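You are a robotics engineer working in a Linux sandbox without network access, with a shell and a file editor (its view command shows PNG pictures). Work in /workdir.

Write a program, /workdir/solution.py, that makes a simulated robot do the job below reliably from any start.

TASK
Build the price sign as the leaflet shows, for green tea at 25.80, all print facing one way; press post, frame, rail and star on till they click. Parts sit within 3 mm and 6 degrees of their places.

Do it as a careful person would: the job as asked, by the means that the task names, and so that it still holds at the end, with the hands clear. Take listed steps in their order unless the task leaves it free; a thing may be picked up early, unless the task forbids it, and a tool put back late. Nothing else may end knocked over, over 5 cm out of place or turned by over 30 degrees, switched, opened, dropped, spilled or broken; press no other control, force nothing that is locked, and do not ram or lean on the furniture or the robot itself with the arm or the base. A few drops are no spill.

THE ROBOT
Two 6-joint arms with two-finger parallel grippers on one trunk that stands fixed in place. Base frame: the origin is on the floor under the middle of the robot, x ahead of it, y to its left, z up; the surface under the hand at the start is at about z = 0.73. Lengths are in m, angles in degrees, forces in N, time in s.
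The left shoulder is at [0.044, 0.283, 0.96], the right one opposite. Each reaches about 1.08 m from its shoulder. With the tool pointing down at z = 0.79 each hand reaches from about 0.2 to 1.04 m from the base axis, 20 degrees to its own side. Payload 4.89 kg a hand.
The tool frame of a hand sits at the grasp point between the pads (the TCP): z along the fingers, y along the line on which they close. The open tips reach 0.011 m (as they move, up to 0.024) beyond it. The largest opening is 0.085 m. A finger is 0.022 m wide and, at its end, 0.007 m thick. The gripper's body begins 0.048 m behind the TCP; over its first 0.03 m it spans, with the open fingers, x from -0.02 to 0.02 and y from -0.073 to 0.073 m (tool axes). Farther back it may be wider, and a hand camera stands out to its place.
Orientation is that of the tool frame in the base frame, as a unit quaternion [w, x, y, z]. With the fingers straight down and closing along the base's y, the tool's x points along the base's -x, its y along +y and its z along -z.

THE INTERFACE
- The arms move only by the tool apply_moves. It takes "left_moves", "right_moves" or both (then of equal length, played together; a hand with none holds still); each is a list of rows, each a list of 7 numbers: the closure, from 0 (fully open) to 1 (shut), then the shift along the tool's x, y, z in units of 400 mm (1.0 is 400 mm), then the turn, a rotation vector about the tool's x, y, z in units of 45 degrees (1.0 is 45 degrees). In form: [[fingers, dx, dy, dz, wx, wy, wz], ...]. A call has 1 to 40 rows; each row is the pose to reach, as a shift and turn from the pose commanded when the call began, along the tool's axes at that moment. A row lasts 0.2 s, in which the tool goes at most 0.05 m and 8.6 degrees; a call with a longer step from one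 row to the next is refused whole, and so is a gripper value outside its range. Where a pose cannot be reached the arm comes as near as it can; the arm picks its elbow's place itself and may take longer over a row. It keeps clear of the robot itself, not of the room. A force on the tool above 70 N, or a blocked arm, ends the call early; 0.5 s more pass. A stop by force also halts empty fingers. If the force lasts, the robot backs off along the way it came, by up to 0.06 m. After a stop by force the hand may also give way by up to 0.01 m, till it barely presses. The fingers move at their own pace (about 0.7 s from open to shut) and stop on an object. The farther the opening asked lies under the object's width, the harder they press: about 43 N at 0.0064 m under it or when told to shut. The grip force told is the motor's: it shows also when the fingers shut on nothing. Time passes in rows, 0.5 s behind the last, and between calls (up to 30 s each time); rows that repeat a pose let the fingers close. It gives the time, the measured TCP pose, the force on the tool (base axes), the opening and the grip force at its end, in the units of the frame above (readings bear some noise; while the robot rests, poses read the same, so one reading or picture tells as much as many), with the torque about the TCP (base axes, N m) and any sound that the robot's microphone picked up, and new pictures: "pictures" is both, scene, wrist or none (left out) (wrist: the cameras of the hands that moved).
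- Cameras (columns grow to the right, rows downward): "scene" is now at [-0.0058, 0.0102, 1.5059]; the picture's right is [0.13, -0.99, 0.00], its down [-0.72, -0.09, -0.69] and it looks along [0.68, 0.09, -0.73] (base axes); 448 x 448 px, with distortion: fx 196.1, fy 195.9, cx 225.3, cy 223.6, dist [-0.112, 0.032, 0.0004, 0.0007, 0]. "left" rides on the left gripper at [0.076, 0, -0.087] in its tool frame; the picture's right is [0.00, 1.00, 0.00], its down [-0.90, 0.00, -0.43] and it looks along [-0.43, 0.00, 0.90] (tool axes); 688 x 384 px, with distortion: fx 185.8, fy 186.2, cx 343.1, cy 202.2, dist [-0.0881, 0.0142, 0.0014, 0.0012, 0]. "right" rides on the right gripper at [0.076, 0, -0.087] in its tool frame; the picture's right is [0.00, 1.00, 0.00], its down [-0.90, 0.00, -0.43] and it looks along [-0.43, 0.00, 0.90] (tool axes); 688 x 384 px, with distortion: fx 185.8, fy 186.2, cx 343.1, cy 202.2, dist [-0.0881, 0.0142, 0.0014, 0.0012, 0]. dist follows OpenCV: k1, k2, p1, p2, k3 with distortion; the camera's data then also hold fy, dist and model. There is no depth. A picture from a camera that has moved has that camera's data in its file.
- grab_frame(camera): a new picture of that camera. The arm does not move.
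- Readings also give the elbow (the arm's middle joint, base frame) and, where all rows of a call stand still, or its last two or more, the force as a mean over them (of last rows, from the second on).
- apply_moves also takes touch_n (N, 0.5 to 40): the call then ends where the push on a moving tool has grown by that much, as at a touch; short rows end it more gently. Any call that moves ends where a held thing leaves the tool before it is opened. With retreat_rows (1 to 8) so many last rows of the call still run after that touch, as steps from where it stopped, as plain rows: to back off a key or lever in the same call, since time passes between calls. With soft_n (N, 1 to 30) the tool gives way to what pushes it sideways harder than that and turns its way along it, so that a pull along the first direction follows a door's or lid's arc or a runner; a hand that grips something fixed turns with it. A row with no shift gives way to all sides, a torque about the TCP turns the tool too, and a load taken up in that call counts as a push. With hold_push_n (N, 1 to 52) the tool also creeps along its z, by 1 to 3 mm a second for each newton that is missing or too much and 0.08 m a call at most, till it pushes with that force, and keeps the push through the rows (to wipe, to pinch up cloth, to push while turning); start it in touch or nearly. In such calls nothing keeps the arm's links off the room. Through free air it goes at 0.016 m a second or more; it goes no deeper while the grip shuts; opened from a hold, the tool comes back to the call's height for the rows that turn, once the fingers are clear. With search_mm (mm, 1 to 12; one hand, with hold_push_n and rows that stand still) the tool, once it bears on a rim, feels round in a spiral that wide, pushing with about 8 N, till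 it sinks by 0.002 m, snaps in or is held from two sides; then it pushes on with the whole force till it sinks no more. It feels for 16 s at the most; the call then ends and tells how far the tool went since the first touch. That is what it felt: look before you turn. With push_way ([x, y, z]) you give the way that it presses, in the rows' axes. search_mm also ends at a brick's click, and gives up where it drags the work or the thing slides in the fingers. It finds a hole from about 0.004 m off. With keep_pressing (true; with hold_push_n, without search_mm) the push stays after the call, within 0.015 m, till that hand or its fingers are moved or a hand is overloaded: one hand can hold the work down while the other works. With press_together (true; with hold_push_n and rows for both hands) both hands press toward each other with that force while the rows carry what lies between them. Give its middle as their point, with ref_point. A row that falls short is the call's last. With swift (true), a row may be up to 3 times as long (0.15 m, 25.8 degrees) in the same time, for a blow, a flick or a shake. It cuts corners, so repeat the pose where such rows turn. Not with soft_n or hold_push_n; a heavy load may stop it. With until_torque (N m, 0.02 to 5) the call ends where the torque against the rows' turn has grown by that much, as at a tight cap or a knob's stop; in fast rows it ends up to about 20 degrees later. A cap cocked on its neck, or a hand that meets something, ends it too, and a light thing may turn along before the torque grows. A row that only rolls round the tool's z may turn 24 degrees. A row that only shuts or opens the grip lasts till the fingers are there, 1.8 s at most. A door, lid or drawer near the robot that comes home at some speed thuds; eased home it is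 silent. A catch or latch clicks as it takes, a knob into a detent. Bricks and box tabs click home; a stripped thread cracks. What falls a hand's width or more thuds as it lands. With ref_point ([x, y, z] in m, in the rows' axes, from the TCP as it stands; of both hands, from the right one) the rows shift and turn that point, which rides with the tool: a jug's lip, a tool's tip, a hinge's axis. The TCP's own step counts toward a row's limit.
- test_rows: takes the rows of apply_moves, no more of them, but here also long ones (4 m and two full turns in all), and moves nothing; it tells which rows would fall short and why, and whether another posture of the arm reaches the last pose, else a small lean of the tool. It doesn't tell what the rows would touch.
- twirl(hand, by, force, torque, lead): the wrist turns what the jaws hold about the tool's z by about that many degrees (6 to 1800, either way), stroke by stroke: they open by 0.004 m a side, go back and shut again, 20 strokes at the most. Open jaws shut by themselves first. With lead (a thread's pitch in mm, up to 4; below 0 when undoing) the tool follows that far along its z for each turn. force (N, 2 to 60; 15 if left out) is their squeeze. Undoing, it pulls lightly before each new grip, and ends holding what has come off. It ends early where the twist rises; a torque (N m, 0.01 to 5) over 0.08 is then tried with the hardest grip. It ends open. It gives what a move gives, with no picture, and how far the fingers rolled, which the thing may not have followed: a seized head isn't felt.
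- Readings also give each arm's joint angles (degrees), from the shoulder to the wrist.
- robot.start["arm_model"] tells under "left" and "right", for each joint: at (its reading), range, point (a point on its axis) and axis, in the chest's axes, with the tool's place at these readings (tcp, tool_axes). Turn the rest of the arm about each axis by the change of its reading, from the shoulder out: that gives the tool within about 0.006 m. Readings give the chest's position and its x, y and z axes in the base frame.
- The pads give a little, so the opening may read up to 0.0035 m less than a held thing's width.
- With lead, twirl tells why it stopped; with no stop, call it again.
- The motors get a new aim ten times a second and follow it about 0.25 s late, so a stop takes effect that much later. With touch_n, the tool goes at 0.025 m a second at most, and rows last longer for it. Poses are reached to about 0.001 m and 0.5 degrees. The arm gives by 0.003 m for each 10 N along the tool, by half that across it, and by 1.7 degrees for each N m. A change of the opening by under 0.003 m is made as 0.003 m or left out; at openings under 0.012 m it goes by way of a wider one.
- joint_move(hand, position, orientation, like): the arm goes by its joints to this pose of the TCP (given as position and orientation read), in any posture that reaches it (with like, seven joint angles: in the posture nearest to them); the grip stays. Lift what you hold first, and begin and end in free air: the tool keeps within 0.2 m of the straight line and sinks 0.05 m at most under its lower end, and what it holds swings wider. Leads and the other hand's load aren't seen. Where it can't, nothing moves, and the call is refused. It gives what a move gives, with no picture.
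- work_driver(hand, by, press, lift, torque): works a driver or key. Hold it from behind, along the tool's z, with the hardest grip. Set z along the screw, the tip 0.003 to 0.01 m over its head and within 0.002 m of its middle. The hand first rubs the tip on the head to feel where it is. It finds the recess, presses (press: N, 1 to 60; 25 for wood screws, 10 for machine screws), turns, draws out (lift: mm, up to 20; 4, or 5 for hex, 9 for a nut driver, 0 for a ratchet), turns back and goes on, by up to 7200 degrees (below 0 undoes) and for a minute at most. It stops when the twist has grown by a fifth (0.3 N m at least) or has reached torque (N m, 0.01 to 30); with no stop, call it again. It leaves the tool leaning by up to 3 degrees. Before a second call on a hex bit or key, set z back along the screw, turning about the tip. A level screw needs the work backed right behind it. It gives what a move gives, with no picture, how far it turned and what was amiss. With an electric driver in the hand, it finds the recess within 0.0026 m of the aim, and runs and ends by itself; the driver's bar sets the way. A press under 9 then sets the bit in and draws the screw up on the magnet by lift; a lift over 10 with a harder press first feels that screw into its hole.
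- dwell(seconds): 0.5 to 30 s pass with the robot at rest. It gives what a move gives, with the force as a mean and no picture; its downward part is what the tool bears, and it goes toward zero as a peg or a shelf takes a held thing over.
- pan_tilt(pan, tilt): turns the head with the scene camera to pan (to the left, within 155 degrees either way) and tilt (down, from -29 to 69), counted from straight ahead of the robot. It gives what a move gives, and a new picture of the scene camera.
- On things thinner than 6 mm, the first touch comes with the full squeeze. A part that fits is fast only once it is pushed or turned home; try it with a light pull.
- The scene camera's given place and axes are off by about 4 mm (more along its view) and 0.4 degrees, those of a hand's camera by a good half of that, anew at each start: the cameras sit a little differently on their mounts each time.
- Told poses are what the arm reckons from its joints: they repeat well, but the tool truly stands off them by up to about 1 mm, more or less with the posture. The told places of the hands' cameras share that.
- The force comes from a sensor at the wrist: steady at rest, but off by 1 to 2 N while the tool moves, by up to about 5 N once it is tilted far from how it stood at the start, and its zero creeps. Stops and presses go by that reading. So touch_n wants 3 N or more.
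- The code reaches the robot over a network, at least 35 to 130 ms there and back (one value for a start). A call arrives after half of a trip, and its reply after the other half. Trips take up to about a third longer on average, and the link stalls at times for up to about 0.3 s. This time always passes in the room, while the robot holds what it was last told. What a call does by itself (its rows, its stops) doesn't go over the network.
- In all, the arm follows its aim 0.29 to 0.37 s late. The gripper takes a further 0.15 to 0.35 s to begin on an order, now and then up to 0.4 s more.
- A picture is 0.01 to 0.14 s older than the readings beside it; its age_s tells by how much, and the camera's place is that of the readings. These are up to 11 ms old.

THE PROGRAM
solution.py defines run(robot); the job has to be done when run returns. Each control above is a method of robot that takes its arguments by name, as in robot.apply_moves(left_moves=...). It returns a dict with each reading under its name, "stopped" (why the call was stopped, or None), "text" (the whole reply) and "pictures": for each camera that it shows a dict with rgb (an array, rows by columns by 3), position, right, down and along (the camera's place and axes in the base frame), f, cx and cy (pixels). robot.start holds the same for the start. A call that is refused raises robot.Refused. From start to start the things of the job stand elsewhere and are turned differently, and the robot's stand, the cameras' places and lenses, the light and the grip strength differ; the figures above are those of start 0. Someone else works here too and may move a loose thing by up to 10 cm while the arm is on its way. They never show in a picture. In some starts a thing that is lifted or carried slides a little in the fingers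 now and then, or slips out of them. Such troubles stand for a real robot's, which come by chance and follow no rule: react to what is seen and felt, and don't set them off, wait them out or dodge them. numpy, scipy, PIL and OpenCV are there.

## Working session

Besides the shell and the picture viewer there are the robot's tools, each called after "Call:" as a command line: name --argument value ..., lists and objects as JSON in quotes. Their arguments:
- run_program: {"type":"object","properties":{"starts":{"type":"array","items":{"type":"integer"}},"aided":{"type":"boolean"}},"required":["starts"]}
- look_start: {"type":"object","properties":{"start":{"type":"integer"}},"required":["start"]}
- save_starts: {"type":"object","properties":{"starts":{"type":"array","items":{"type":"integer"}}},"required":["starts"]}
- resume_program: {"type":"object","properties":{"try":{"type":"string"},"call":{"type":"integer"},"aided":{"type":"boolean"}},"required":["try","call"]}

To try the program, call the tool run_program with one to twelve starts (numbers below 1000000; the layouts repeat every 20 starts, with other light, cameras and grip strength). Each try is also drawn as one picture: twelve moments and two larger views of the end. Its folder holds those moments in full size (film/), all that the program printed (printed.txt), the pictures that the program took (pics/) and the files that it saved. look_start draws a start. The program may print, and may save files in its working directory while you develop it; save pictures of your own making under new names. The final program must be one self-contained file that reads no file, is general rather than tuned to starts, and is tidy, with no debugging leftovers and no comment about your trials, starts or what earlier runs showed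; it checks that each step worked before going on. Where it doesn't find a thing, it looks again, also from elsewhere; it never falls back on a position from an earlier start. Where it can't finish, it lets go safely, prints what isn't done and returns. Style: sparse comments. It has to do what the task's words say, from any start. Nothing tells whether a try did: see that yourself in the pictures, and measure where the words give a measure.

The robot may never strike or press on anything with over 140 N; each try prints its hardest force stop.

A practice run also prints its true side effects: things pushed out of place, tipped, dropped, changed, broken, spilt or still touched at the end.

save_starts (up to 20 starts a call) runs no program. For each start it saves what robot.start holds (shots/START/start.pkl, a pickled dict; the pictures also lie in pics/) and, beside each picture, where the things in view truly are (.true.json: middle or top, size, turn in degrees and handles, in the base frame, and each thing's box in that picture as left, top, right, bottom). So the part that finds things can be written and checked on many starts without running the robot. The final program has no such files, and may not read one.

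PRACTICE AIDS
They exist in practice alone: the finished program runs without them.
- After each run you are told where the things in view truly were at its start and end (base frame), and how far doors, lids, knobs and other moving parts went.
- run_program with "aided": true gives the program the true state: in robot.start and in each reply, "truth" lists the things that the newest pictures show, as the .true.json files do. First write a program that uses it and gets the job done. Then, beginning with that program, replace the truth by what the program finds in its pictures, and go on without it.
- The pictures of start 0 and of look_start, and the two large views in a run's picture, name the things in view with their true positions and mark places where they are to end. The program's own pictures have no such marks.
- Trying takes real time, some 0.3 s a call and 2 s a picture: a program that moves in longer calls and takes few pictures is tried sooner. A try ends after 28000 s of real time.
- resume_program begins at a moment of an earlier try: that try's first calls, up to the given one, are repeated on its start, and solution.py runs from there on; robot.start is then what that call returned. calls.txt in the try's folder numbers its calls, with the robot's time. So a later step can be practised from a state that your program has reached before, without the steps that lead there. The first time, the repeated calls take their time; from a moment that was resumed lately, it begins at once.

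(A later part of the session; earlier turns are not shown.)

```bash
cd /workdir && cat src/g_job.py
```

```text
# ---------------------------------------------------------------- the job

class Grip:
    """A way to hold a part: the tool's pose in the part's frame, and the width between the pads.
    It is given by the tips' deepest point (mm). With a roll the hand comes in askew, and the pads turn the part."""

    def __init__(self, tips, width, tilt=0, flip=0, cost=0.0, axes=np.eye(4), roll=0):
        self.width, self.cost = width * MM, cost
        ends = mm(*tips) @ axes @ mm(z=11 * abs(np.sin(np.radians(tilt)))) @ turn("y", tilt) @ DOWN @ turn("z", 180 * flip)
        self.T = ends @ shift(z=-tip(self.width))
        self.approach = ends @ shift(z=-0.003) @ turn("x", roll) @ shift(z=0.003 - tip(self.width))


def make_grips():
    """The grips with which each part can be put in its place."""

    def family(tips, width, tilts=(0, 12, -12, 24, -24), cost=0.0, **more):
        return [Grip(tips, width, t, flip, cost + abs(t) / 20, **more) for t in tilts for flip in (0, 1)]

    grips = {"foot": family((0, 0, 16), 30.7) + family((0, 0, 16), 30.7, axes=turn("z", 90)),
             "post": [Grip((8 - 11 * np.cos(np.radians(t)), 0, 52 - 11 * np.sin(np.radians(t))), 20, -t, flip,
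                           abs(t - 45) / 20 + 0.3 * (1 - flip)) for t in (45, 35, 55, 65) for flip in (0, 1)],
             "frame": family((0, 14, 68), 15.2),
             "card": family((0, 0, 38), 4),
             "rail": family((0, 0, 4), 23),
             "star": family((0, 0, 36), 6)}
    for roll in (8, -8, 15, -15):
        grips["rail"] += family((0, 0, 4 + abs(roll) / 4), 23, (0,), abs(roll) / 12, roll=roll)
    for mark in PRICE:
        grips[mark] = [g for x in (0, 8, -8) if mark != "." or x == 0
                       for g in family((x, 0, 40), 6, (0, 10, -10), abs(x) / 20)]
    return grips


def pinches(name, down=None):
    """All sorts of grips on a part, cheaper near its middle; if a way is given, those that point roughly along it."""
    thing, found = THINGS[name], []
    middle = np.average(thing.solid.c, axis=0, weights=thing.solid.h.prod(1)) / MM
    for c, h, jaws in zip(thing.holds.c / MM, thing.holds.h / MM, thing.jaws):
        for y, z in itertools.product(np.eye(3)[["xyz".index(a) for a in jaws]], np.r_[np.eye(3), -np.eye(3)]):
            x = np.cross(y, z)
            if not x.any() or h @ y > 39:
                continue
            span, depth = h @ abs(x), 2 * h @ abs(z)
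            places = np.unique(np.r_[np.clip((middle - c) @ x + np.array([0, 15, -15, 30, -30, 55, -55, 95, -95]), 4 - span, span - 4),
                                     [span + 2, -span - 2] * int(span < 35)])
            for along, bite, tilt in itertools.product(places, (17, 10, 5.2, 3.3), (0, 25, -25, 50, -50)):
                way = -z * np.cos(np.radians(tilt)) - x * np.sin(np.radians(tilt))
                if bite < depth + 4 and (down is None or way @ down > 0.45):
                    tips = c + along * x + (depth / 2 - bite) * z
                    brink = (along * np.sign(tilt) > span - 12 >= -4) + (abs(along) > span) + (h @ y > 35)
                    cost = np.linalg.norm(tips - middle) / 60 + 4 / min(bite, depth) + abs(tilt) / 50 + brink
                    found += [Grip(tips, 2 * h @ y, tilt, flip, cost, pose(R=np.c_[x, y, z])) for flip in (0, 1)]
    return found


def fingers_fit(name, grip, width):
    """Whether the fingers, this far open, pass a part on their way to a grip, and close on nothing else of it."""
    solid, opened = THINGS[name].solid, hand_boxes(width).skin(0.006)
    margin = min(0.0028, 0.4 * (width - grip.width))
    return (solid.distance(apply(grip.T, hand_boxes(grip.width + 0.002).skin(0.006))).min() > 0
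            and all(solid.distance(apply(grip.approach @ shift(z=-d), opened)).min() > margin for d in (0, 0.02, 0.04)))


def room_between(first, width, second):
    """The gap that is left while one hand closes in for the second grip and the other, so wide, leaves the first.
    There is none if they would have to face each other."""
    if first[:3, 2] @ second.approach[:3, 2] < -0.77:
        return 0.0
    leaving, coming = hand_boxes(width + 0.009), hand_boxes(min(second.width + 0.02, OPEN)).skin(0.009)
    return min(leaving.at(first @ shift(z=-a)).distance(apply(second.approach @ shift(z=-b), coming)).min()
               for a, b in ((0, 0), (0, 0.025), (0, 0.05), (0.025, 0), (0.05, 0)))


class Step:
    """Where a part goes on the first of its guides, how deep it goes in, and whether it clicks."""

    def __init__(self, name, guides, place, depth, clicks=False, turns=(0,)):
        self.name, self.guides, self.depth, self.clicks = name, guides, depth * MM, clicks
        self.places = [place @ turn("z", a) for a in turns]


def make_steps():
    tiles = [Step(mark, ["frame"], mm(x, -16, 24), 18.5) for mark, x in zip(PRICE, (TILE_EDGES[1:] + TILE_EDGES[:-1]) / 2)]
    return [Step("post", ["foot"], mm(z=12), 21, True, (0, 90, 180, 270)),
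            Step("frame", ["foot", "post"], mm(z=72), 16, True),
            *sorted(tiles, key=lambda step: step.name != "."),
            Step("card", ["frame"], mm(0, 14, 87.5), 58.5),
            Step("rail", ["frame"], mm(0, 14, 135.5), 11, True, (0, 180)),
            Step("star", ["frame", "rail"], mm(0, 14, 151.5), 12, True)]


GRIPS, STEPS = make_grips(), make_steps()
BACK_OFF = 0.05
ATTITUDES = Rotation.random(500, random_state=1).as_matrix()


class Handler(Bench):
    """Takes loose things, passes them from hand to hand and sets them down."""

    def opening(self, hand, name, grip):
        """The opening with which the hand can close in on a part, or None."""
        goal = self.poses[name] @ grip.approach
        if apply(goal, hand_boxes(grip.width).skin(1.0))[:, 2].min() < TABLE + 0.0003:
            return None
        if self.arms[hand].solve(raised(goal, 0.04)) is None or self.gauge(hand, grip.width, [name])(goal) < 0.0003:
            return None
        for spare in (0.02, 0.011, 0.006)[:3 if name in self.stray else 2]:
            width = min(grip.width + spare, OPEN)
            clearance = self.gauge(hand, width, [name])
            if (all(clearance(goal @ shift(z=-d)) > 0.0005 + d / 12 for d in (0.0, 0.015, 0.03, BACK_OFF))
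                    and fingers_fit(name, grip, width)):
                return width
        return None

    def delivers(self, hand, name, grip, width, targets, rise):
        """Whether the hand, with this grip, can lower a part to one of the targets from so far above and let go."""
        clearance = self.gauge(hand, width + 0.008, [name], loaded=False)
        return any(all(clearance(raised(goal, d)) > 0.001 for d in np.linspace(0, rise, 4))
                   and clearance(goal @ shift(z=-BACK_OFF)) > 0.001 for goal in (T @ grip for T in targets))

    def final_grips(self, hand, name, targets, rise):
        return [g for g in GRIPS[name] if self.delivers(hand, name, g.T, g.width, targets, rise)]

    def effort(self, hand, T, grip):
        """The cost of a grip on a part at T; grips like one that has missed cost more."""
        goal = T @ grip.approach
        missed = sum(np.linalg.norm(goal[:3, 3] - M[:3, 3]) < 0.025 and abs(goal[:3, 1] @ M[:3, 1]) > 0.8 for M in self.missed)
        return grip.cost + self.strain(hand, goal) + 1.5 * missed

    def plan(self, name, targets, rise):
        """The easiest hand, grip and opening for taking a part straight to one of the targets."""
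        T = self.poses[name]
        options = [(self.effort(h, T, g) + self.strain(h, P @ g.T), h, g, P) for h in HANDS for g in GRIPS[name] for P in targets]
        for _, hand, grip, target in cheapest(options):
            width = self.opening(hand, name, grip)
            if width and self.delivers(hand, name, grip.T, grip.width, [target], rise):
                return hand, grip, width
        return None

    def plan_any(self, name, targets, rise):
        """The easiest hand, grip and opening for picking a part up at all, best so that the other hand can take it."""
        T, grips = self.poses[name], pinches(name, -self.poses[name][2, :3])
        finals = {h: self.final_grips(h, name, targets, rise) for h in HANDS}
        flips = [F for F in (THINGS[name].flips if name in self.unread else [np.eye(4)]) if F[1, 1] > 0]
        plans = []
        for cost, hand, grip in cheapest([(self.effort(h, T, g), h, g) for h in HANDS for g in grips]):
            if len(plans) >= 25 or plans and cost > min(p[0] for p in plans):
                break
            width = self.opening(hand, name, grip)
            if width:
                onward = [any(room_between(F @ grip.T, grip.width, g) > 0.008 for g in finals[OTHER[hand]]) for F in flips]
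                plans.append((cost + 2 * (1 - np.mean(onward)) + 0.01 / (width - grip.width), hand, grip, width))
        return cheapest(plans)[0][1:] if plans else None

    def close_up(self, name, hand, again):
        """Looks at a part from near by: from its front if it stands in its place, else from several sides."""
        centre, T = self.middle(name), self.poses[name]
        distance = 0.17 + 0.5 * np.ptp(THINGS[name].skin, axis=0).max() / 2
        if name in self.stray or again:
            views = self.look_round(spaced(apply(T, THINGS[name].skin), 30), distance, 2, [name], again)
        else:
            outward = np.degrees(np.arctan2(centre[1] - 0.4 * SIDE[hand], centre[0]))
            facing = outward + wrap(2 * (np.degrees(np.arctan2(T[1, 1], T[0, 1])) - outward)) / 2 * (abs(T[2, 1]) < 0.7)
            yaws = sorted(facing + np.arange(-60, 61, 20), key=lambda a: abs(a - facing) + 0.7 * abs(a - outward))
            self.fingers(hand, OPEN)
            views = self.glance(hand, self.vantage(hand, centre, distance, yaws, 38))
        spread = leeway(5, 5, 4, 6, 6, 6) if name in self.stray else leeway(5, 5, 3, 2, 2, 4)
        found = [(self.refit(name, views, spread), self.poses[name])]
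        for y in (0, 14) if name == "frame" else ():
            found += [(self.refit(name, views, start=T @ mm(y=y) @ turn("z", 180) @ mm(y=-y)) - 0.05, self.poses[name])]
        quality, self.poses[name] = max(found, key=lambda f: f[0])
        if not quality > 0:
            self.mistaken.append((name, centre))
            raise Trouble(f"the {name} is not where it was")
        if name in self.unread:
            self.read_print(name, views)
        elif name in FRONTS and not again and print_match(name, self.poses[name], views[0], self.standing([name])) < -0.06:
            raise Trouble(f"the print of the {name} is not where it was")
        elif name in GLYPHS:
            scores = np.max([digit_scores(view, self.poses[name]) for view in views], axis=0)
            if scores.max() > max(scores[list(GLYPHS).index(name)] + 0.05, 0.6):
                raise Trouble(f"another tile stands in the place of the {name}")
        self.home[name] = self.poses[name]
        return views

    def pinch(self, name, hand, grip, width):
        """Closes in on a part and grips it."""
        goal = self.poses[name] @ grip.approach
        self.line(hand, goal @ shift(z=-BACK_OFF + 0.01))
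        self.line(hand, goal, 0.005, touch_n=6)
        if apart(self.tool[hand], goal)[0] < 0.003:
            self.fingers(hand, 0.0)
            if -0.004 - 0.06 * grip.width < self.width[hand] - grip.width < 0.003 and self.width[hand] > EMPTY:
                self.held[hand] = (name, grip.T @ twist(untwist(inv(goal) @ self.tool[hand]) * [1, 0, 1, 0, 1, 0]))
                return
            self.fingers(hand, width)
        self.line(hand, goal @ shift(z=-BACK_OFF))
        self.missed += [goal] * (name in self.stray)
        raise Trouble(f"the grip on the {name} missed")

    def pick_up(self, name, targets, rise, again):
        plan = self.plan(name, targets, rise)
        views = self.close_up(name, plan[0] if plan else self.nearest_hand(name), again)
        plan = self.plan(name, targets, rise) or self.plan_any(name, targets, rise)
        if not plan:
            raise Trouble(f"no way to take the {name}")
        hand, grip, width = plan
        self.fingers(hand, width)
        self.travel(hand, self.poses[name] @ grip.approach @ shift(z=-BACK_OFF))
        view, others = self.look(hand), self.standing([name], True)
        if fit(THINGS[name].shape, self.poses[name], [view], leeway(3, 3, 2, 2, 2, 3), others, 10.0, False)[1][0] < 0.6 * SEEN:
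            if not again % 2:
                raise Trouble(f"the {name} is not where it was")
        self.refit(name, views + [view], leeway(2, 2, 2, 1.5, 1.5, 2), ends=False)
        self.pinch(name, hand, grip, width)
        self.slots.pop(name, None)
        clearance, T = self.gauge(hand), self.tool[hand]
        rise = max((0.035, 0.02, 0.008), key=lambda d: min(clearance(raised(T, d)), 0.003)) if name in self.stray else 0.035
        self.line(hand, raised(T, rise), 0.01)
        return hand

    def let_go(self, hand):
        name = self.held[hand][0]
        self.poses[name] = self.carried(hand)
        self.held[hand] = None
        self.fingers(hand, self.width[hand] + 0.009)
        self.line(hand, self.tool[hand] @ shift(z=-BACK_OFF), 0.015)

    def set_down(self, hand, target):
        name, grip = self.held[hand]
        self.travel(hand, raised(target @ grip, 0.04))
        self.line(hand, raised(target @ grip, 0.022), 0.01)
        self.line(hand, raised(target @ grip, -0.008), 0.004, touch_n=6)
        self.let_go(hand)
        self.poses[name] = target

    def open_spots(self):
        """Points of the table, in reach of both hands, that have little standing near them."""
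        spots = np.stack(np.meshgrid(np.arange(max(self.area[0, 0] + 0.13, 0.38), 0.72, 0.02),
                                     np.arange(-0.3, 0.31, 0.02), [TABLE]), -1).reshape(-1, 3)
        room = np.minimum(self.standing().distance(spots + [0, 0, 0.03]), 0.12) - 0.1 * np.abs(spots[:, 1])
        chosen = []
        for spot in spots[np.argsort(-room)]:
            if len(chosen) < 3 and all(np.linalg.norm(spot - other) > 0.12 for other in chosen):
                chosen.append(spot)
        return chosen

    def put_away(self, hand, targets=()):
        """Sets down what the hand holds: at one of the targets, or else on an open part of the table."""
        (name, grip), targets = self.held[hand], list(targets)
        for spot, yaw in itertools.product(self.open_spots(), (0, 90, -90, 45, -45)):
            T = turn("z", yaw) @ DOWN @ inv(grip)
            points = apply(T, THINGS[name].skin)
            targets.append(shift(*spot - [*points[:, :2].mean(0), min(points[:, 2].min(), -tip(0) - 0.002)]) @ T)
        clearance = self.gauge(hand)
        for target in targets:
            above = raised(target @ grip, 0.04)
            if (self.delivers(hand, name, grip, self.width[hand], [target], 0.04) and clearance(above) > 0.01
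                    and self.route(hand, above)):
                return self.set_down(hand, target)
        raise Trouble(f"no place to set the {name} down")
< truncated lines 265-314 >
...     for side in np.roll([90, -90], again):
            looks = [pose(face.mean(0)) @ turn("x", side) @ aimed((0, 0, 0), distance, yaw, pitch)
                     for pitch in (20, -20, 40, -38) for yaw in (0, 90, 180, 270)]
            own = hand_boxes(self.width[hand]).at(self.held[hand][1])
            looks = [T for T in looks if np.mean(own.hits((T @ MOUNT)[:3, 3], face[::7]) > 1) > 0.5
                     and own.distance(apply(T, hand_boxes(OPEN).skin(0.01))).min() > 0.015][:10]
            k = self.meet(hand, looks, OPEN) if name in self.unread else None
            if k is not None:
                self.travel(other, self.carried(hand) @ looks[k])
                self.measure(hand, [self.look(other), self.look(hand)])
        if name in self.unread:
            raise Trouble(f"the print on the {name} cannot be read")

    def hand_over(self, hand, targets, rise):
        """Passes the held part to the other hand, in a final grip or in one from which it can be passed back."""
        (name, grip), other = self.held[hand], OTHER[hand]
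        gap = lambda g: room_between(grip, self.width[hand], g)
        options = [(g.cost - 100 * min(gap(g), 0.02), g) for g in self.final_grips(other, name, targets, rise) if gap(g) > 0.005]
        grips = [g for _, g in cheapest(options)]
        if not grips:
            finals = self.final_grips(hand, name, targets, rise)
            grips = list(itertools.islice((g for g in sorted(pinches(name), key=lambda g: g.cost)
                                           if gap(g) > 0.008 and fingers_fit(name, g, min(g.width + 0.02, OPEN))
                                           and any(room_between(g.T, g.width, f) > 0.008 for f in finals)), 4))
        grips = [g for g in grips if g.width == grips[0].width][:8]
        width = min(grips[0].width + 0.02, OPEN) if grips else OPEN
        k = self.meet(hand, [g.approach for g in grips], width)
        if k is None:
            raise Trouble(f"the other hand cannot take the {name}")
        grip = grips[k]
        self.travel(other, self.carried(hand) @ grip.approach @ shift(z=-2 * BACK_OFF))
        views = [self.look(hand), self.look(other)]
        self.measure(hand, views)
        self.line(other, self.carried(hand) @ grip.approach @ shift(z=-BACK_OFF), 0.015)
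        self.measure(hand, views + [self.look(other)])
        self.pinch(name, other, grip, width)
        self.let_go(hand)
        self.park(hand)
        return other

    def fetch(self, name, targets, rise, again):
        """Gets a part into a hand that can bring it to one of the targets."""
        hand = self.holder(name) or self.pick_up(name, targets, rise, again)
        if name in self.unread:
            self.show_print(hand, again)
        for _ in range(3):
            grip = self.held[hand][1]
            if (any(close(g.T, grip, 0.02, 20) for g in GRIPS[name])
                    and self.delivers(hand, name, grip, self.width[hand], targets, rise)):
                return hand
            hand = self.hand_over(hand, targets, rise)
        raise Trouble(f"no good grip on the {name}")


class Job(Handler):
    """Puts the sign together."""

    def site(self):
        """A free place for the sign, where both hands reach it and see its two faces."""
        others = self.standing(["foot"])
        room = Boxes.spans([(-130, 130, -75, 75, 20, 100)]).skin(0.02)
        places = [shift(x, y, TABLE) @ turn("z", 180) for x in np.arange(max(self.area[0, 0] + 0.13, 0.38), 0.6, 0.01)
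                  for y in np.arange(-0.1, 0.16, 0.01)]
        return max(places, key=lambda T: min(others.distance(apply(T, room)).min(), 0.07)
                   - 0.1 * abs(T[1, 3] - 0.02) - 0.1 * abs(T[0, 3] - 0.45))

    def set_foot(self, again):
        site = self.site()
        if self.holder("foot") or not close(self.poses["foot"], site, 0.02, 10):
            self.set_down(self.fetch("foot", [site], 0.04, again), site)
        for hand in HANDS:
            self.fingers(hand, OPEN)
            if not self.calibrate(hand):
                raise Trouble("the foot is not where it was")
            self.park(hand)
        self.built.append("foot")

    def find_sign(self):
        name = "frame" if "frame" in self.built else "foot"
        before, centre, views = self.poses[name], self.middle(name), []
        for again in range(2):
            views += self.look_about(centre, self.built, again)
            T = self.search(name, views, centre[:2, None] + [-0.15, 0.15], [before],
                            stances=[shift(z=before[2, 3] - TABLE)], skip=self.built)
            if T is not None:
                for part in self.built:
                    self.poses[part] = T @ inv(before) @ self.poses[part]
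                return
        raise Trouble("the sign is lost")

    def witness(self, hand, target, beside, again):
        """Puts the free hand where its camera sees the sign from its own side."""
        s = SIDE[hand]
        self.fingers(hand, OPEN)
        across = wrap(2 * (heading(self.poses["foot"]) + 90 + 90 * s)) / 2 - 90 * s
        yaws = across + s * np.roll([0, 20, -20, 40, 60], -again)
        for pitch in (60, 45):
            if self.reaches(hand, self.vantage(hand, target, 0.25, yaws, pitch, beside)):
                return
        raise Trouble("no view of the sign")

    def aligner(self, step, hand):
        """A function that measures the held part and the sign together, with both hands' cameras, and tells
        whether the part showed."""
        sign, grip = {name: self.poses[name] for name in self.built}, self.held[hand][1]
        pivot = pose(self.middle(step.guides[0]))
        pads = shift(z=tip(self.width[hand]) - 0.008)
        moved = lambda x: pivot @ twist(x[:6]) @ inv(pivot)
        slid = lambda x: pads @ twist(x[6:12]) @ inv(pads) @ inv(grip)
        level = 0.2 if step.guides[0] == "foot" else 0.7
        spread = np.r_[leeway(3, 3, 1.5, level, level, 2), leeway(4, 0.5, 5, 0.5, 2, 0.5), leeway(1, 1, 2, 0.15, 0.15, 0.15)]
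        last = np.zeros(18)

        def align():
            own, other = self.look(hand), self.look(OTHER[hand])
            tool, items = self.tool[hand], []
            for view, camera in ((own, lambda x: inv(own.T)), (other, lambda x: inv(other.T @ twist(x[12:])))):
                items.append((view, THINGS[step.name].shape, lambda x, c=camera: c(x) @ tool @ slid(x)))
                items += [(view, THINGS[n].shape, lambda x, c=camera, T=sign[n]: c(x) @ moved(x) @ T) for n in step.guides]
            others = self.standing(step.guides, True)
            x, quality = adjust(items, spread, others, 10.0, last.copy())
            if not quality[len(items) // 2] > 0.55:
                for down, tilt in ((10, 0), (-10, 0), (18, 0), (0, 8), (0, -8), (8, 8), (8, -8)):
                    guess = np.r_[x[:6], leeway(0, 0, down, 0, tilt, 0), x[12:]]
                    x, quality = max((x, quality), adjust(items, spread, others, 10.0, guess), key=lambda f: f[1][len(items) // 2] + 0.3 * mean(f[1]))
            part, *guides = quality[len(items) // 2:]
            if not np.nanmax(guides + [0]) > SEEN:
                raise SignMoved("the sign is not where it was")
            if not part > SEEN:
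                x[6:12] = last[6:12]
            last[:] = x
            self.poses.update({name: moved(x) @ T for name, T in sign.items()})
            self.held[hand] = (step.name, inv(slid(x)))
            return part > SEEN

        return align

    def clicked(self):
        return any("snap" in sound or "click" in sound for sound in self.heard)

    def push(self, hand, force, **options):
        self.follow(hand, [self.tool[hand]] * 4, hold_push_n=force, push_way=(-self.tool[hand][2, :3]).tolist(), **options)

    def press_home(self, hand, forces):
        """Pushes harder and harder till it clicks."""
        height = self.tool[hand][2, 3]
        for force in forces:
            if not self.clicked() and self.tool[hand][2, 3] > height - 0.005:
                self.push(hand, force)

    def insert(self, step, hand, again):
        """Lowers the held part into its place and lets go of it there."""
        name, guide = step.name, step.guides[0]
        place = min(step.places, key=lambda P: self.strain(hand, self.poses[guide] @ P @ self.held[hand][1]))
        seat = lambda: self.poses[guide] @ place
        above = lambda height: raised(seat() @ self.held[hand][1], height)
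        short = lambda: self.tool[hand][2, 3] - above(0)[2, 3]
        top = max(apply(self.poses[n], THINGS[n].skin)[:, 2].max() for n in self.built)
        self.travel(hand, above(max(step.depth, top - seat()[2, 3]) + 0.02))
        target = apply(raised(seat(), step.depth + 0.01), THINGS[name].skin.mean(0))
        self.witness(OTHER[hand], target, above(step.depth / 2), again)
        align = self.aligner(step, hand)
        seen = align()
        self.heard.clear()
        for attempt in range(3):
            for _ in range(3):
                hover = step.depth + (0.006 if seen else 0.02)
                self.line(hand, above(max(short(), hover)), 0.01)
                self.line(hand, above(hover), 0.02)
                before, seen_before, seen = above(0), seen, align()
                if seen == seen_before and close(before, above(0), 0.002, 1.5):
                    break
            if not seen and not again:
                raise Trouble(f"the {name} does not show in the hand")
            self.settle(hand, above(step.depth + (0.004 if seen else 0.018)))
            touched = self.line(hand, above(-0.004), 0.003, touch_n=6)
            self.note("touch", step, hand, above(0))  # dev
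            if touched and short() > 0.0035 and attempt:
                self.push(hand, 10, search_mm=3 + attempt)
                self.note("search", step, hand, above(0))  # dev
            if touched and short() < 0.0035:
                break
            self.line(hand, raised(self.tool[hand], step.depth + 0.006 - short()), 0.006)
        else:
            raise Trouble(f"the {name} does not go in")
        if step.clicks:
            self.press_home(hand, (15, 22) if name == "post" else (15, 22, 32, 42, 50))
            self.note("pushed", step, hand, above(0))  # dev
        self.let_go(hand)
        self.poses[name] = self.poses[guide] @ step.places[0]

    def press_on_top(self, name):
        """Presses a part that sits in its place home, with the shut fingers."""
        top = self.poses[name] @ (mm(0, 14, 87) if name == "frame" else shift(z=THINGS[name].skin[:, 2].max()))
        options = [(h, top @ DOWN @ shift(z=-tip(0)) @ turn("z", a)) for h in HANDS for a in (0, 90, 180, 270)]
        options = [(h, T) for h, T in options if self.gauge(h, 0.0)(raised(T, 0.01)) > 0.002]
        if options:
            hand, T = min(options, key=lambda o: self.strain(*o))
            self.fingers(hand, 0.0)
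            self.travel(hand, raised(T, 0.02))
            if self.line(hand, raised(T, -0.005), 0.003, touch_n=6):
                self.press_home(hand, (25, 35, 45, 52))
            self.line(hand, raised(T, 0.04))

    def shows(self, name, view):
        """Whether a picture shows a part in its place on the sign."""
        quality = fit(THINGS[name].shape, self.poses[name], [view], leeway(1, 1, 1, 2, 2, 1),
                      self.standing([name], True), 4.0, False)[1]
        return not quality[0] < SEEN

    def mount_part(self, step, again):
        name, targets = step.name, [self.poses[step.guides[0]] @ place for place in step.places]
        if self.holder(name) or not any(close(self.poses[name], T, 0.004, 6) for T in targets):
            hand = self.fetch(name, targets, step.depth + 0.02, again)
            self.insert(step, hand, again)
            if not self.shows(name, self.look(OTHER[hand])):
                raise Trouble(f"the {name} did not stay in its place")
        if step.clicks and not self.clicked():
            self.press_on_top(name)
            if not self.clicked():
                self.doubts.append(f"no click was heard from the {name}")
        self.built.append(name)

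    def persist(self, name, action):
        """Tries a step several times, each time finding anew what was not where it should be."""
        lost, failures = None, 0
        for _ in range(16):
            try:
                if isinstance(lost, SignMoved):
                    self.find_sign()
                elif self.holder(name) and failures == 3:
                    self.stray.add(name)
                    self.put_away(self.holder(name))
                if lost and not self.holder(name):
                    self.find_again(name, failures)
                return action(failures)
            except (Trouble, self.robot.Refused) as trouble:
                lost, failures = trouble, 0 if isinstance(trouble, Dropped) else failures + 1
                if failures > 6:
                    break
        raise Trouble(lost)

    def sort_tiles(self, again):
        if not self.read_tiles(again):
            raise Trouble("the tiles cannot be read")

    def prepare(self):
        self.survey()
        self.persist("foot", self.set_foot)
        self.persist("full rack", self.sort_tiles)

    def build(self):
        self.prepare()
        for step in STEPS:
            if step.name not in self.built:
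                self.persist(step.name, lambda again: self.mount_part(step, again))
        self.inspect()

    def inspect(self):
        """Looks the finished sign over from its front."""
        frame, views = self.poses["frame"], []
        hand, yaw = "left" if frame[1, 1] < 0 else "right", heading(frame) + 90
        self.park(OTHER[hand])
        self.fingers(hand, OPEN)
        for x in (-60, 60):
            views += self.glance(hand, self.vantage(hand, apply(frame, (x * MM, 0, 0.11)), 0.2, yaw + np.array([0, 20, -20]), 60))
        items = [(v, THINGS["frame"].shape, lambda x, v=v: inv(v.T) @ frame @ twist(x)) for v in views]
        x = adjust(items, leeway(3, 3, 2, 1, 1, 2), self.standing(["frame"], True))[0]
        for name in FRONTS:
            T = frame @ twist(x) @ inv(frame) @ self.poses[name]
            self.note2(name, T, views)  # dev
            if name in GLYPHS:
                right = any(digit_scores(v, T).argmax() == list(GLYPHS).index(name) for v in views)
            else:
                right = any(print_match(name, T, v, self.standing([name], True)) > 0 for v in views)
            if not right:
                self.doubts.append(f"the print of the {name} was not seen on the sign's front")

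    def clear_hands(self):
        for loaded, hand in itertools.product((True, False), HANDS):
            try:
                if loaded and self.held[hand]:
                    self.put_away(hand, [self.home[self.held[hand][0]]])
                elif not loaded:
                    self.park(hand)
            except (Trouble, self.robot.Refused) as trouble:
                self.doubts.append(str(trouble))
```

```bash
cd /workdir && sed -n 262,320p src/g_job.py; cat src/z_main.py; cat dbg.py
```

```text
                    and self.route(hand, above)):
                return self.set_down(hand, target)
        raise Trouble(f"no place to set the {name} down")

    def meet(self, hand, partners, width):
        """Brings the held part over open table, such that the other hand, so far open, can reach one of these
        poses relative to it. Gives the number of that pose, or None."""
        (name, grip), other = self.held[hand], OTHER[hand]
        self.park(other)
        places = [raised(shift(*spot), height) for spot in self.open_spots() for height in (0.16, 0.25, 0.34)]
        centred, options = shift(*-THINGS[name].skin.mean(0)), []
        for (k, partner), R in itertools.product(enumerate(partners), ATTITUDES):
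            ways = np.array([R @ grip[:3, 2], R @ partner[:3, 2]])
            if ways[:, 2].max() < 0.3 and ways[:, 0].min() > -0.5 and SIDE[hand] * (ways[0, 1] - ways[1, 1]) < 0.3:
                for P in (place @ pose(R=R) @ centred for place in places):
                    cost = self.strain(hand, P @ grip) + self.strain(other, P @ partner) + ways.sum(0) @ (-0.3, 0, 0.7)
                    options.append((cost + 2 * abs(P[1, 3]) + 2 * P[2, 3] + 0.1 * k, k, P))
        mine, theirs, failures = self.gauge(hand), self.gauge(other, width), 0
        backs = [shift(z=-d) for d in (0, BACK_OFF, 2 * BACK_OFF)]
        for _, k, P in cheapest(options)[:400]:
            if all(mine(P @ grip @ B) > 0.03 and theirs(P @ partners[k] @ B) > 0.025 for B in backs):
                beside = self.gauge(other, width, [name], P @ grip)
                if all(beside(P @ partners[k] @ B) > 0.004 for B in backs):
                    if self.reaches(hand, P @ grip):
                        self.fingers(other, width)
                        return k
                    failures += 1
                    if failures > 3:
                        break
        return None

    def measure(self, hand, views):
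        """Finds how the held part sits in the hand."""
        name = self.held[hand][0]
        pads, found = self.tool[hand] @ shift(z=tip(self.width[hand]) - 0.008), []
        for angle in (0, 12, -12, 25, -25, 45, -45):
            start = pads @ turn("y", angle) @ inv(pads) @ self.carried(hand)
            found.append((self.refit(name, views, leeway(4, 4, 4, 4, 4, 4), start, False) - abs(angle) / 300, self.poses[name]))
            if found[0][0] > 0.65:
                break
        quality, self.poses[name] = max(found, key=lambda f: f[0])
        if not quality > 0:
            raise Trouble(f"the {name} does not show in the hand")
        if name in self.unread:
            self.read_print(name, views)
        self.held[hand] = (name, inv(self.poses[name]) @ self.tool[hand])

    def show_print(self, hand, again):
        """Holds a part up to the other hand's camera, to learn which way round it is."""
        name, other = self.held[hand][0], OTHER[hand]
        face = FRONTS[name][0]
        distance = 0.16 + 0.2 * np.ptp(face, axis=0).max()
        for side in np.roll([90, -90], again):
            looks = [pose(face.mean(0)) @ turn("x", side) @ aimed((0, 0, 0), distance, yaw, pitch)
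                     for pitch in (20, -20, 40, -38) for yaw in (0, 90, 180, 270)]
            own = hand_boxes(self.width[hand]).at(self.held[hand][1])
            looks = [T for T in looks if np.mean(own.hits((T @ MOUNT)[:3, 3], face[::7]) > 1) > 0.5
                     and own.distance(apply(T, hand_boxes(OPEN).skin(0.01))).min() > 0.015][:10]
            k = self.meet(hand, looks, OPEN) if name in self.unread else None


def run(robot):
    job = Job(robot)
    try:
        job.build()
    except (Trouble, robot.Refused) as trouble:
        missing = [step.name for step in STEPS if step.name not in job.built]
        print(f"Stopped: {trouble}. Not fitted: {', '.join(missing)}.")
    job.clear_hands()
    for doubt in job.doubts:
        print(f"In doubt: {doubt}.")


# ================= development only =================
import pickle as _pk, time as _tm, base64 as _b64, zlib as _zl, traceback as _tb
np.set_printoptions(precision=2, suppress=True, linewidth=200)
_D = dict(n=0, calls=0, job=None, t0=_tm.time(), truth={})
_NAMES={'foot':'sign foot','post':'sign post','frame':'sign frame','rail':'top rail','card':'green tea card','star':'orange star','full rack':'tile rack','tile rack':'tile rack','star rack':'post rack','card rack':'card rack','frame rest':'frame rest',
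 '2':'figure two tile','5':'figure five tile','8':'figure eight tile','0':'figure zero tile','3':'figure three tile','6':'figure six tile','9':'figure nine tile','.':'point tile','yuan':'white currency tile'}
def LOG(*a):
    with open('log.txt', 'a') as f: print('[%d]' % _D['calls'], *a, file=f)
def _six(T): return untwist(T) * np.r_[[1e3] * 3, [57.3] * 3]
def _state(j): return {k: v for k, v in vars(j).items() if k not in ('robot', 'arms', 'reply', 'heard', 'room')} | {'room': vars(j.room)}
def _plain(o):
    if isinstance(o, View): return ('View', getattr(o, 'n', -1))
    return o
class _Robot:
    def __init__(s, r): s.r, s.start, s.Refused = r, r.start, r.Refused
    def __getattr__(s, k):
        def call(**kw):
            _D['calls'] += 1
            try: out = getattr(s.r, k)(**kw)
            except s.Refused as e:
                LOG('REFUSED', k, e); raise
            for t in out.get('truth') or []:
                if isinstance(t, dict):
                    o = _D['truth'].get(t['name'])
                    if o and np.abs(np.array(o['centre']) - t['centre']).max() > 0.004 and t['name'] not in [_NAMES[h[0]] for h in _D['job'].held.values() if h]:
                        LOG('TRUTH moved', t['name'], o['centre'], o['yaw'], '->', t['centre'], t['yaw'], t['tilt'])
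                    _D['truth'][t['name']] = t
            extra = {a: b for a, b in out.items() if 'hear' in a and b}
            if (out.get('stopped') and 'as was asked' not in out['stopped']) or any(extra.values()) or 'short' in out['text'] or 'search_mm' in kw:
                LOG('   reply', {a: b for a, b in kw.items() if 'moves' not in a}, out['stopped'], [l for l in out['text'].split('\n') if l.split(':')[0] not in out][:3], extra)
            _D['last'] = out; _D['ws'] = _D.get('ws', [])[-3:] + [(out.get('left_width'), out.get('right_width'))]
            return out
        return call
def _wrap(cls, name, after=None, before=None):
    old = getattr(cls, name)
    def new(self, *a, **k):
        if before: before(self, *a, **k)
        try: r = old(self, *a, **k)
        except Trouble as e:
            LOG('TROUBLE in', name, e, *([_D['ws'][:3]] if name == 'pinch' else [])); raise
        if after: after(self, r, *a, **k)
        return r
    setattr(cls, name, new)
def _view(self, v, camera, picture):
    v.n = _D['n']; _D['n'] += 1
    d = dict(vars(v), hidden=vars(v.hidden), rgb=None, raw=cv2.imencode('.png', picture['rgb'])[1], gains=np.median(self.tints[camera], axis=0) if self.tints[camera] else 1.0,
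             poses=dict(self.poses), held=dict(self.held), tools=dict(self.tool), call=_D['calls'])
    with open('views.pkl', 'ab') as f: _pk.dump(d, f)
_wrap(Rig, 'view', _view)
_adjust = adjust
def adjust(items, *a, **k):
    x, q = _adjust(items, *a, **k)
    names = [next((n for n, t in THINGS.items() if t.shape is s), '?') for _, s, _ in items]
    if not _D.get('quiet'):
        LOG('  fit', ' '.join('%s@%d:%.2f' % (n, v.n, k) for n, (v, _, _), k in zip(names, items, q)), *(np.round(c * np.r_[[1e3] * 3, [57.3] * 3], 1) for c in x.reshape(-1, 6)))
    with open('fits.pkl', 'ab') as f: _pk.dump([(v.n, n, g(0 * x), g(x)) for n, (v, _, g) in zip(names, items)], f)
    _D['q'] = q
    return x, q
def _where(j, name, T=None):
    if T is None and name not in j.poses: return 'none'
    T = j.poses[name] if T is None else T; b = THINGS[name].solid; c = apply(T, ((b.c - b.h).min(0) + (b.c + b.h).max(0)) / 2)
    t = _D['truth'].get(_NAMES.get(name))
    return '%s yaw %.1f lean %.1f' % (np.round(c * 1e3, 1), heading(T), lean(T)) + (' truth %s %s' % (t['centre'], t['yaw']) if t else '')
_wrap(Bench, 'search', lambda s, r, name, *a, **k: (_D.update(quiet=0), LOG('search', name, getattr(s, 'scores', ''), _where(s, name, r) if r is not None else None)), lambda s, *a, **k: _D.update(quiet=1))
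_wrap(Bench, 'refit', lambda s, r, name, *a, **k: LOG('refit', name, '%.2f' % r, _where(s, name)))
_wrap(Bench, 'calibrate', lambda s, r, h: LOG('calibrate', h, r, _where(s, 'foot')))
_wrap(Bench, 'read_tiles', lambda s, r, h: LOG('read', r, [(m, np.round(s.poses[m][:2, 3], 2)) for m in PRICE if m in s.poses]))
_wrap(Job, 'pinch', lambda s, r, name, hand, g, w, *a, **k: LOG('took', name, hand, 'cost %.2f open %.0f' % (g.cost, w * 1e3), 'width %.1f' % (s.width[hand] * 1e3), s.force[hand]))
for _n in 'travel insert close_up pick_up show_print hand_over measure meet find_again find_sign set_foot sort_tiles'.split(): _wrap(Job, _n)
_wrap(Job, 'shows', lambda s, r, name, *a: LOG('shows', name, r, _where(s, name)))
_wrap(Job, 'meet', lambda s, r, hand, *a: LOG('met', hand, r, 'tool', s.tool[hand][:3, 3], 'z', s.tool[hand][:3, 2]))
_wrap(Job, 'hand_over', lambda s, r, hand, *a: LOG('handed over to', r, s.width))
_wrap(Job, 'read_print', lambda s, r, name, views: LOG('print', name, name not in s.unread, [np.round([print_match(name, s.poses[name] @ F, v, s.standing([name])) for v in views], 2) for F in THINGS[name].flips]))
_wrap(Job, 'find_again', lambda s, r, name, *a: LOG('found again', name, 'stray' if name in s.stray else 'known', _where(s, name)))
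def _save(j, tag):
    LOG('=====', tag, 'robot t', j.reply.get('time'), 'real %.0f' % (_tm.time() - _D['t0']))
    _pk.dump((_D['calls'], _D['n'], _state(j)), open('state_%s.pkl' % tag, 'wb'))
_wrap(Job, 'mount_part', None, lambda s, step, again: _save(s, step.name + ('_%d' % again if again else '')))
def _note(self, what, step, hand, goal):
    LOG(what, step.name, 'off goal', (self.tool[hand][:3, 3] - goal[:3, 3]) * 1e3, 'force', self.force[hand], 'width %.1f' % (self.width[hand] * 1e3), bool(self.reply['stopped']))
Job.note = _note
Job.note2 = lambda s, name, T, views: LOG('final', name, [np.round(np.sort(digit_scores(v, T))[-2:], 2) if name in GLYPHS else round(float(print_match(name, T, v, s.standing([name], True))), 2) for v in views])
_prepare = Job.prepare
Job.prepare = lambda s: None if s.poses else _prepare(s)
# forced troubles, to practise the fallbacks
_aligner = Job.aligner
def _offaligner(self, step, hand):
    align = _aligner(self, step, hand)
    if 'offset:' + step.name not in FORCE: return align
    def off():
        r = align(); n, g = self.held[hand]; self.held[hand] = (n, mm(2.5, 3.2) @ g); return r
    return off
Job.aligner = _offaligner
_press = Job.press_home
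def _nopress(self, hand, forces):
    if self.held[hand] and 'nopress:' + self.held[hand][0] in FORCE: return
    _press(self, hand, forces)
Job.press_home = _nopress
_wrap(Job, 'press_on_top', lambda s, r, name: LOG('pressed on top', name, s.clicked()))
_wrap(Job, 'put_away', lambda s, r, *a: LOG('put away'))
_insert = Job.insert
def _shiftinsert(self, step, hand, again):
    if 'shift:' + step.name in FORCE:
        FORCE.remove('shift:' + step.name); c = pose(self.middle('foot')); LOG('FORCED shift')
        for n in self.built: self.poses[n] = mm(25, -45) @ c @ turn('z', 12) @ inv(c) @ self.poses[n]
    if 'stuck:' + step.name in FORCE and again < 3: raise Trouble('forced')
    return _insert(self, step, hand, again)
Job.insert = _shiftinsert
def _restore(j):
    if not RESUME: return False
    _D['calls'], _D['n'], st = _pk.loads(_zl.decompress(_b64.b64decode(RESUME)))
    room = st.pop('room'); vars(j).update(st); vars(j.room).update(room); j.read(j.robot.start)
    return True
_init = Rig.__init__
def _newinit(self, robot):
    _init(self, _Robot(robot)); _D['job'] = self; _restore(self)
Rig.__init__ = _newinit
# deliberate drops, to practise the recovery
_follow = Rig.follow
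def _dropfollow(self, hand, path, **o):
    load = self.held[hand]
    rng = _D.setdefault('rng', np.random.default_rng(int(abs(self.robot.start['left_position'][0]) * 1e4) + SEED))
    if load and load[0] + '?' in DROPS:
        DROPS.remove(load[0] + '?')
        if rng.random() < 0.4: DROPS.append(load[0])
    if load and load[0] in DROPS and len(path) > 7 and not o and not self.held[OTHER[hand]]:
        DROPS.remove(load[0]); k = int(rng.integers(2, len(path) + 1))
        _follow(self, hand, path[:k]); LOG('DELIBERATE DROP', load[0], self.carried(hand)[:3, 3])
        self.held[hand] = None; self.fingers(hand, self.width[hand] + 0.012); self.read(self.robot.dwell(seconds=1.0)); self.held[hand] = load
        self.fingers(hand, 0.0); LOG('still held'); return _follow(self, hand, path[k:])
    return _follow(self, hand, path, **o)
Rig.follow = _dropfollow
_persist = Job.persist
def _goon(self, name, action):
    if vars(self).pop('first_lost', None): self.find_again(name, 0)
    try: _persist(self, name, action)
    except Trouble as e:
        LOG('GAVE UP', name, e); print('gave up', name, e)
        if not (GOON and (name in PRICE or name == 'card')): raise
        self.clear_hands()
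Job.persist = _goon
_run = run
def run(robot):
    try: _run(robot)
    except Exception:
        LOG(_tb.format_exc()); print(_tb.format_exc()[-600:])
    _save(_D['job'], 'end')
```

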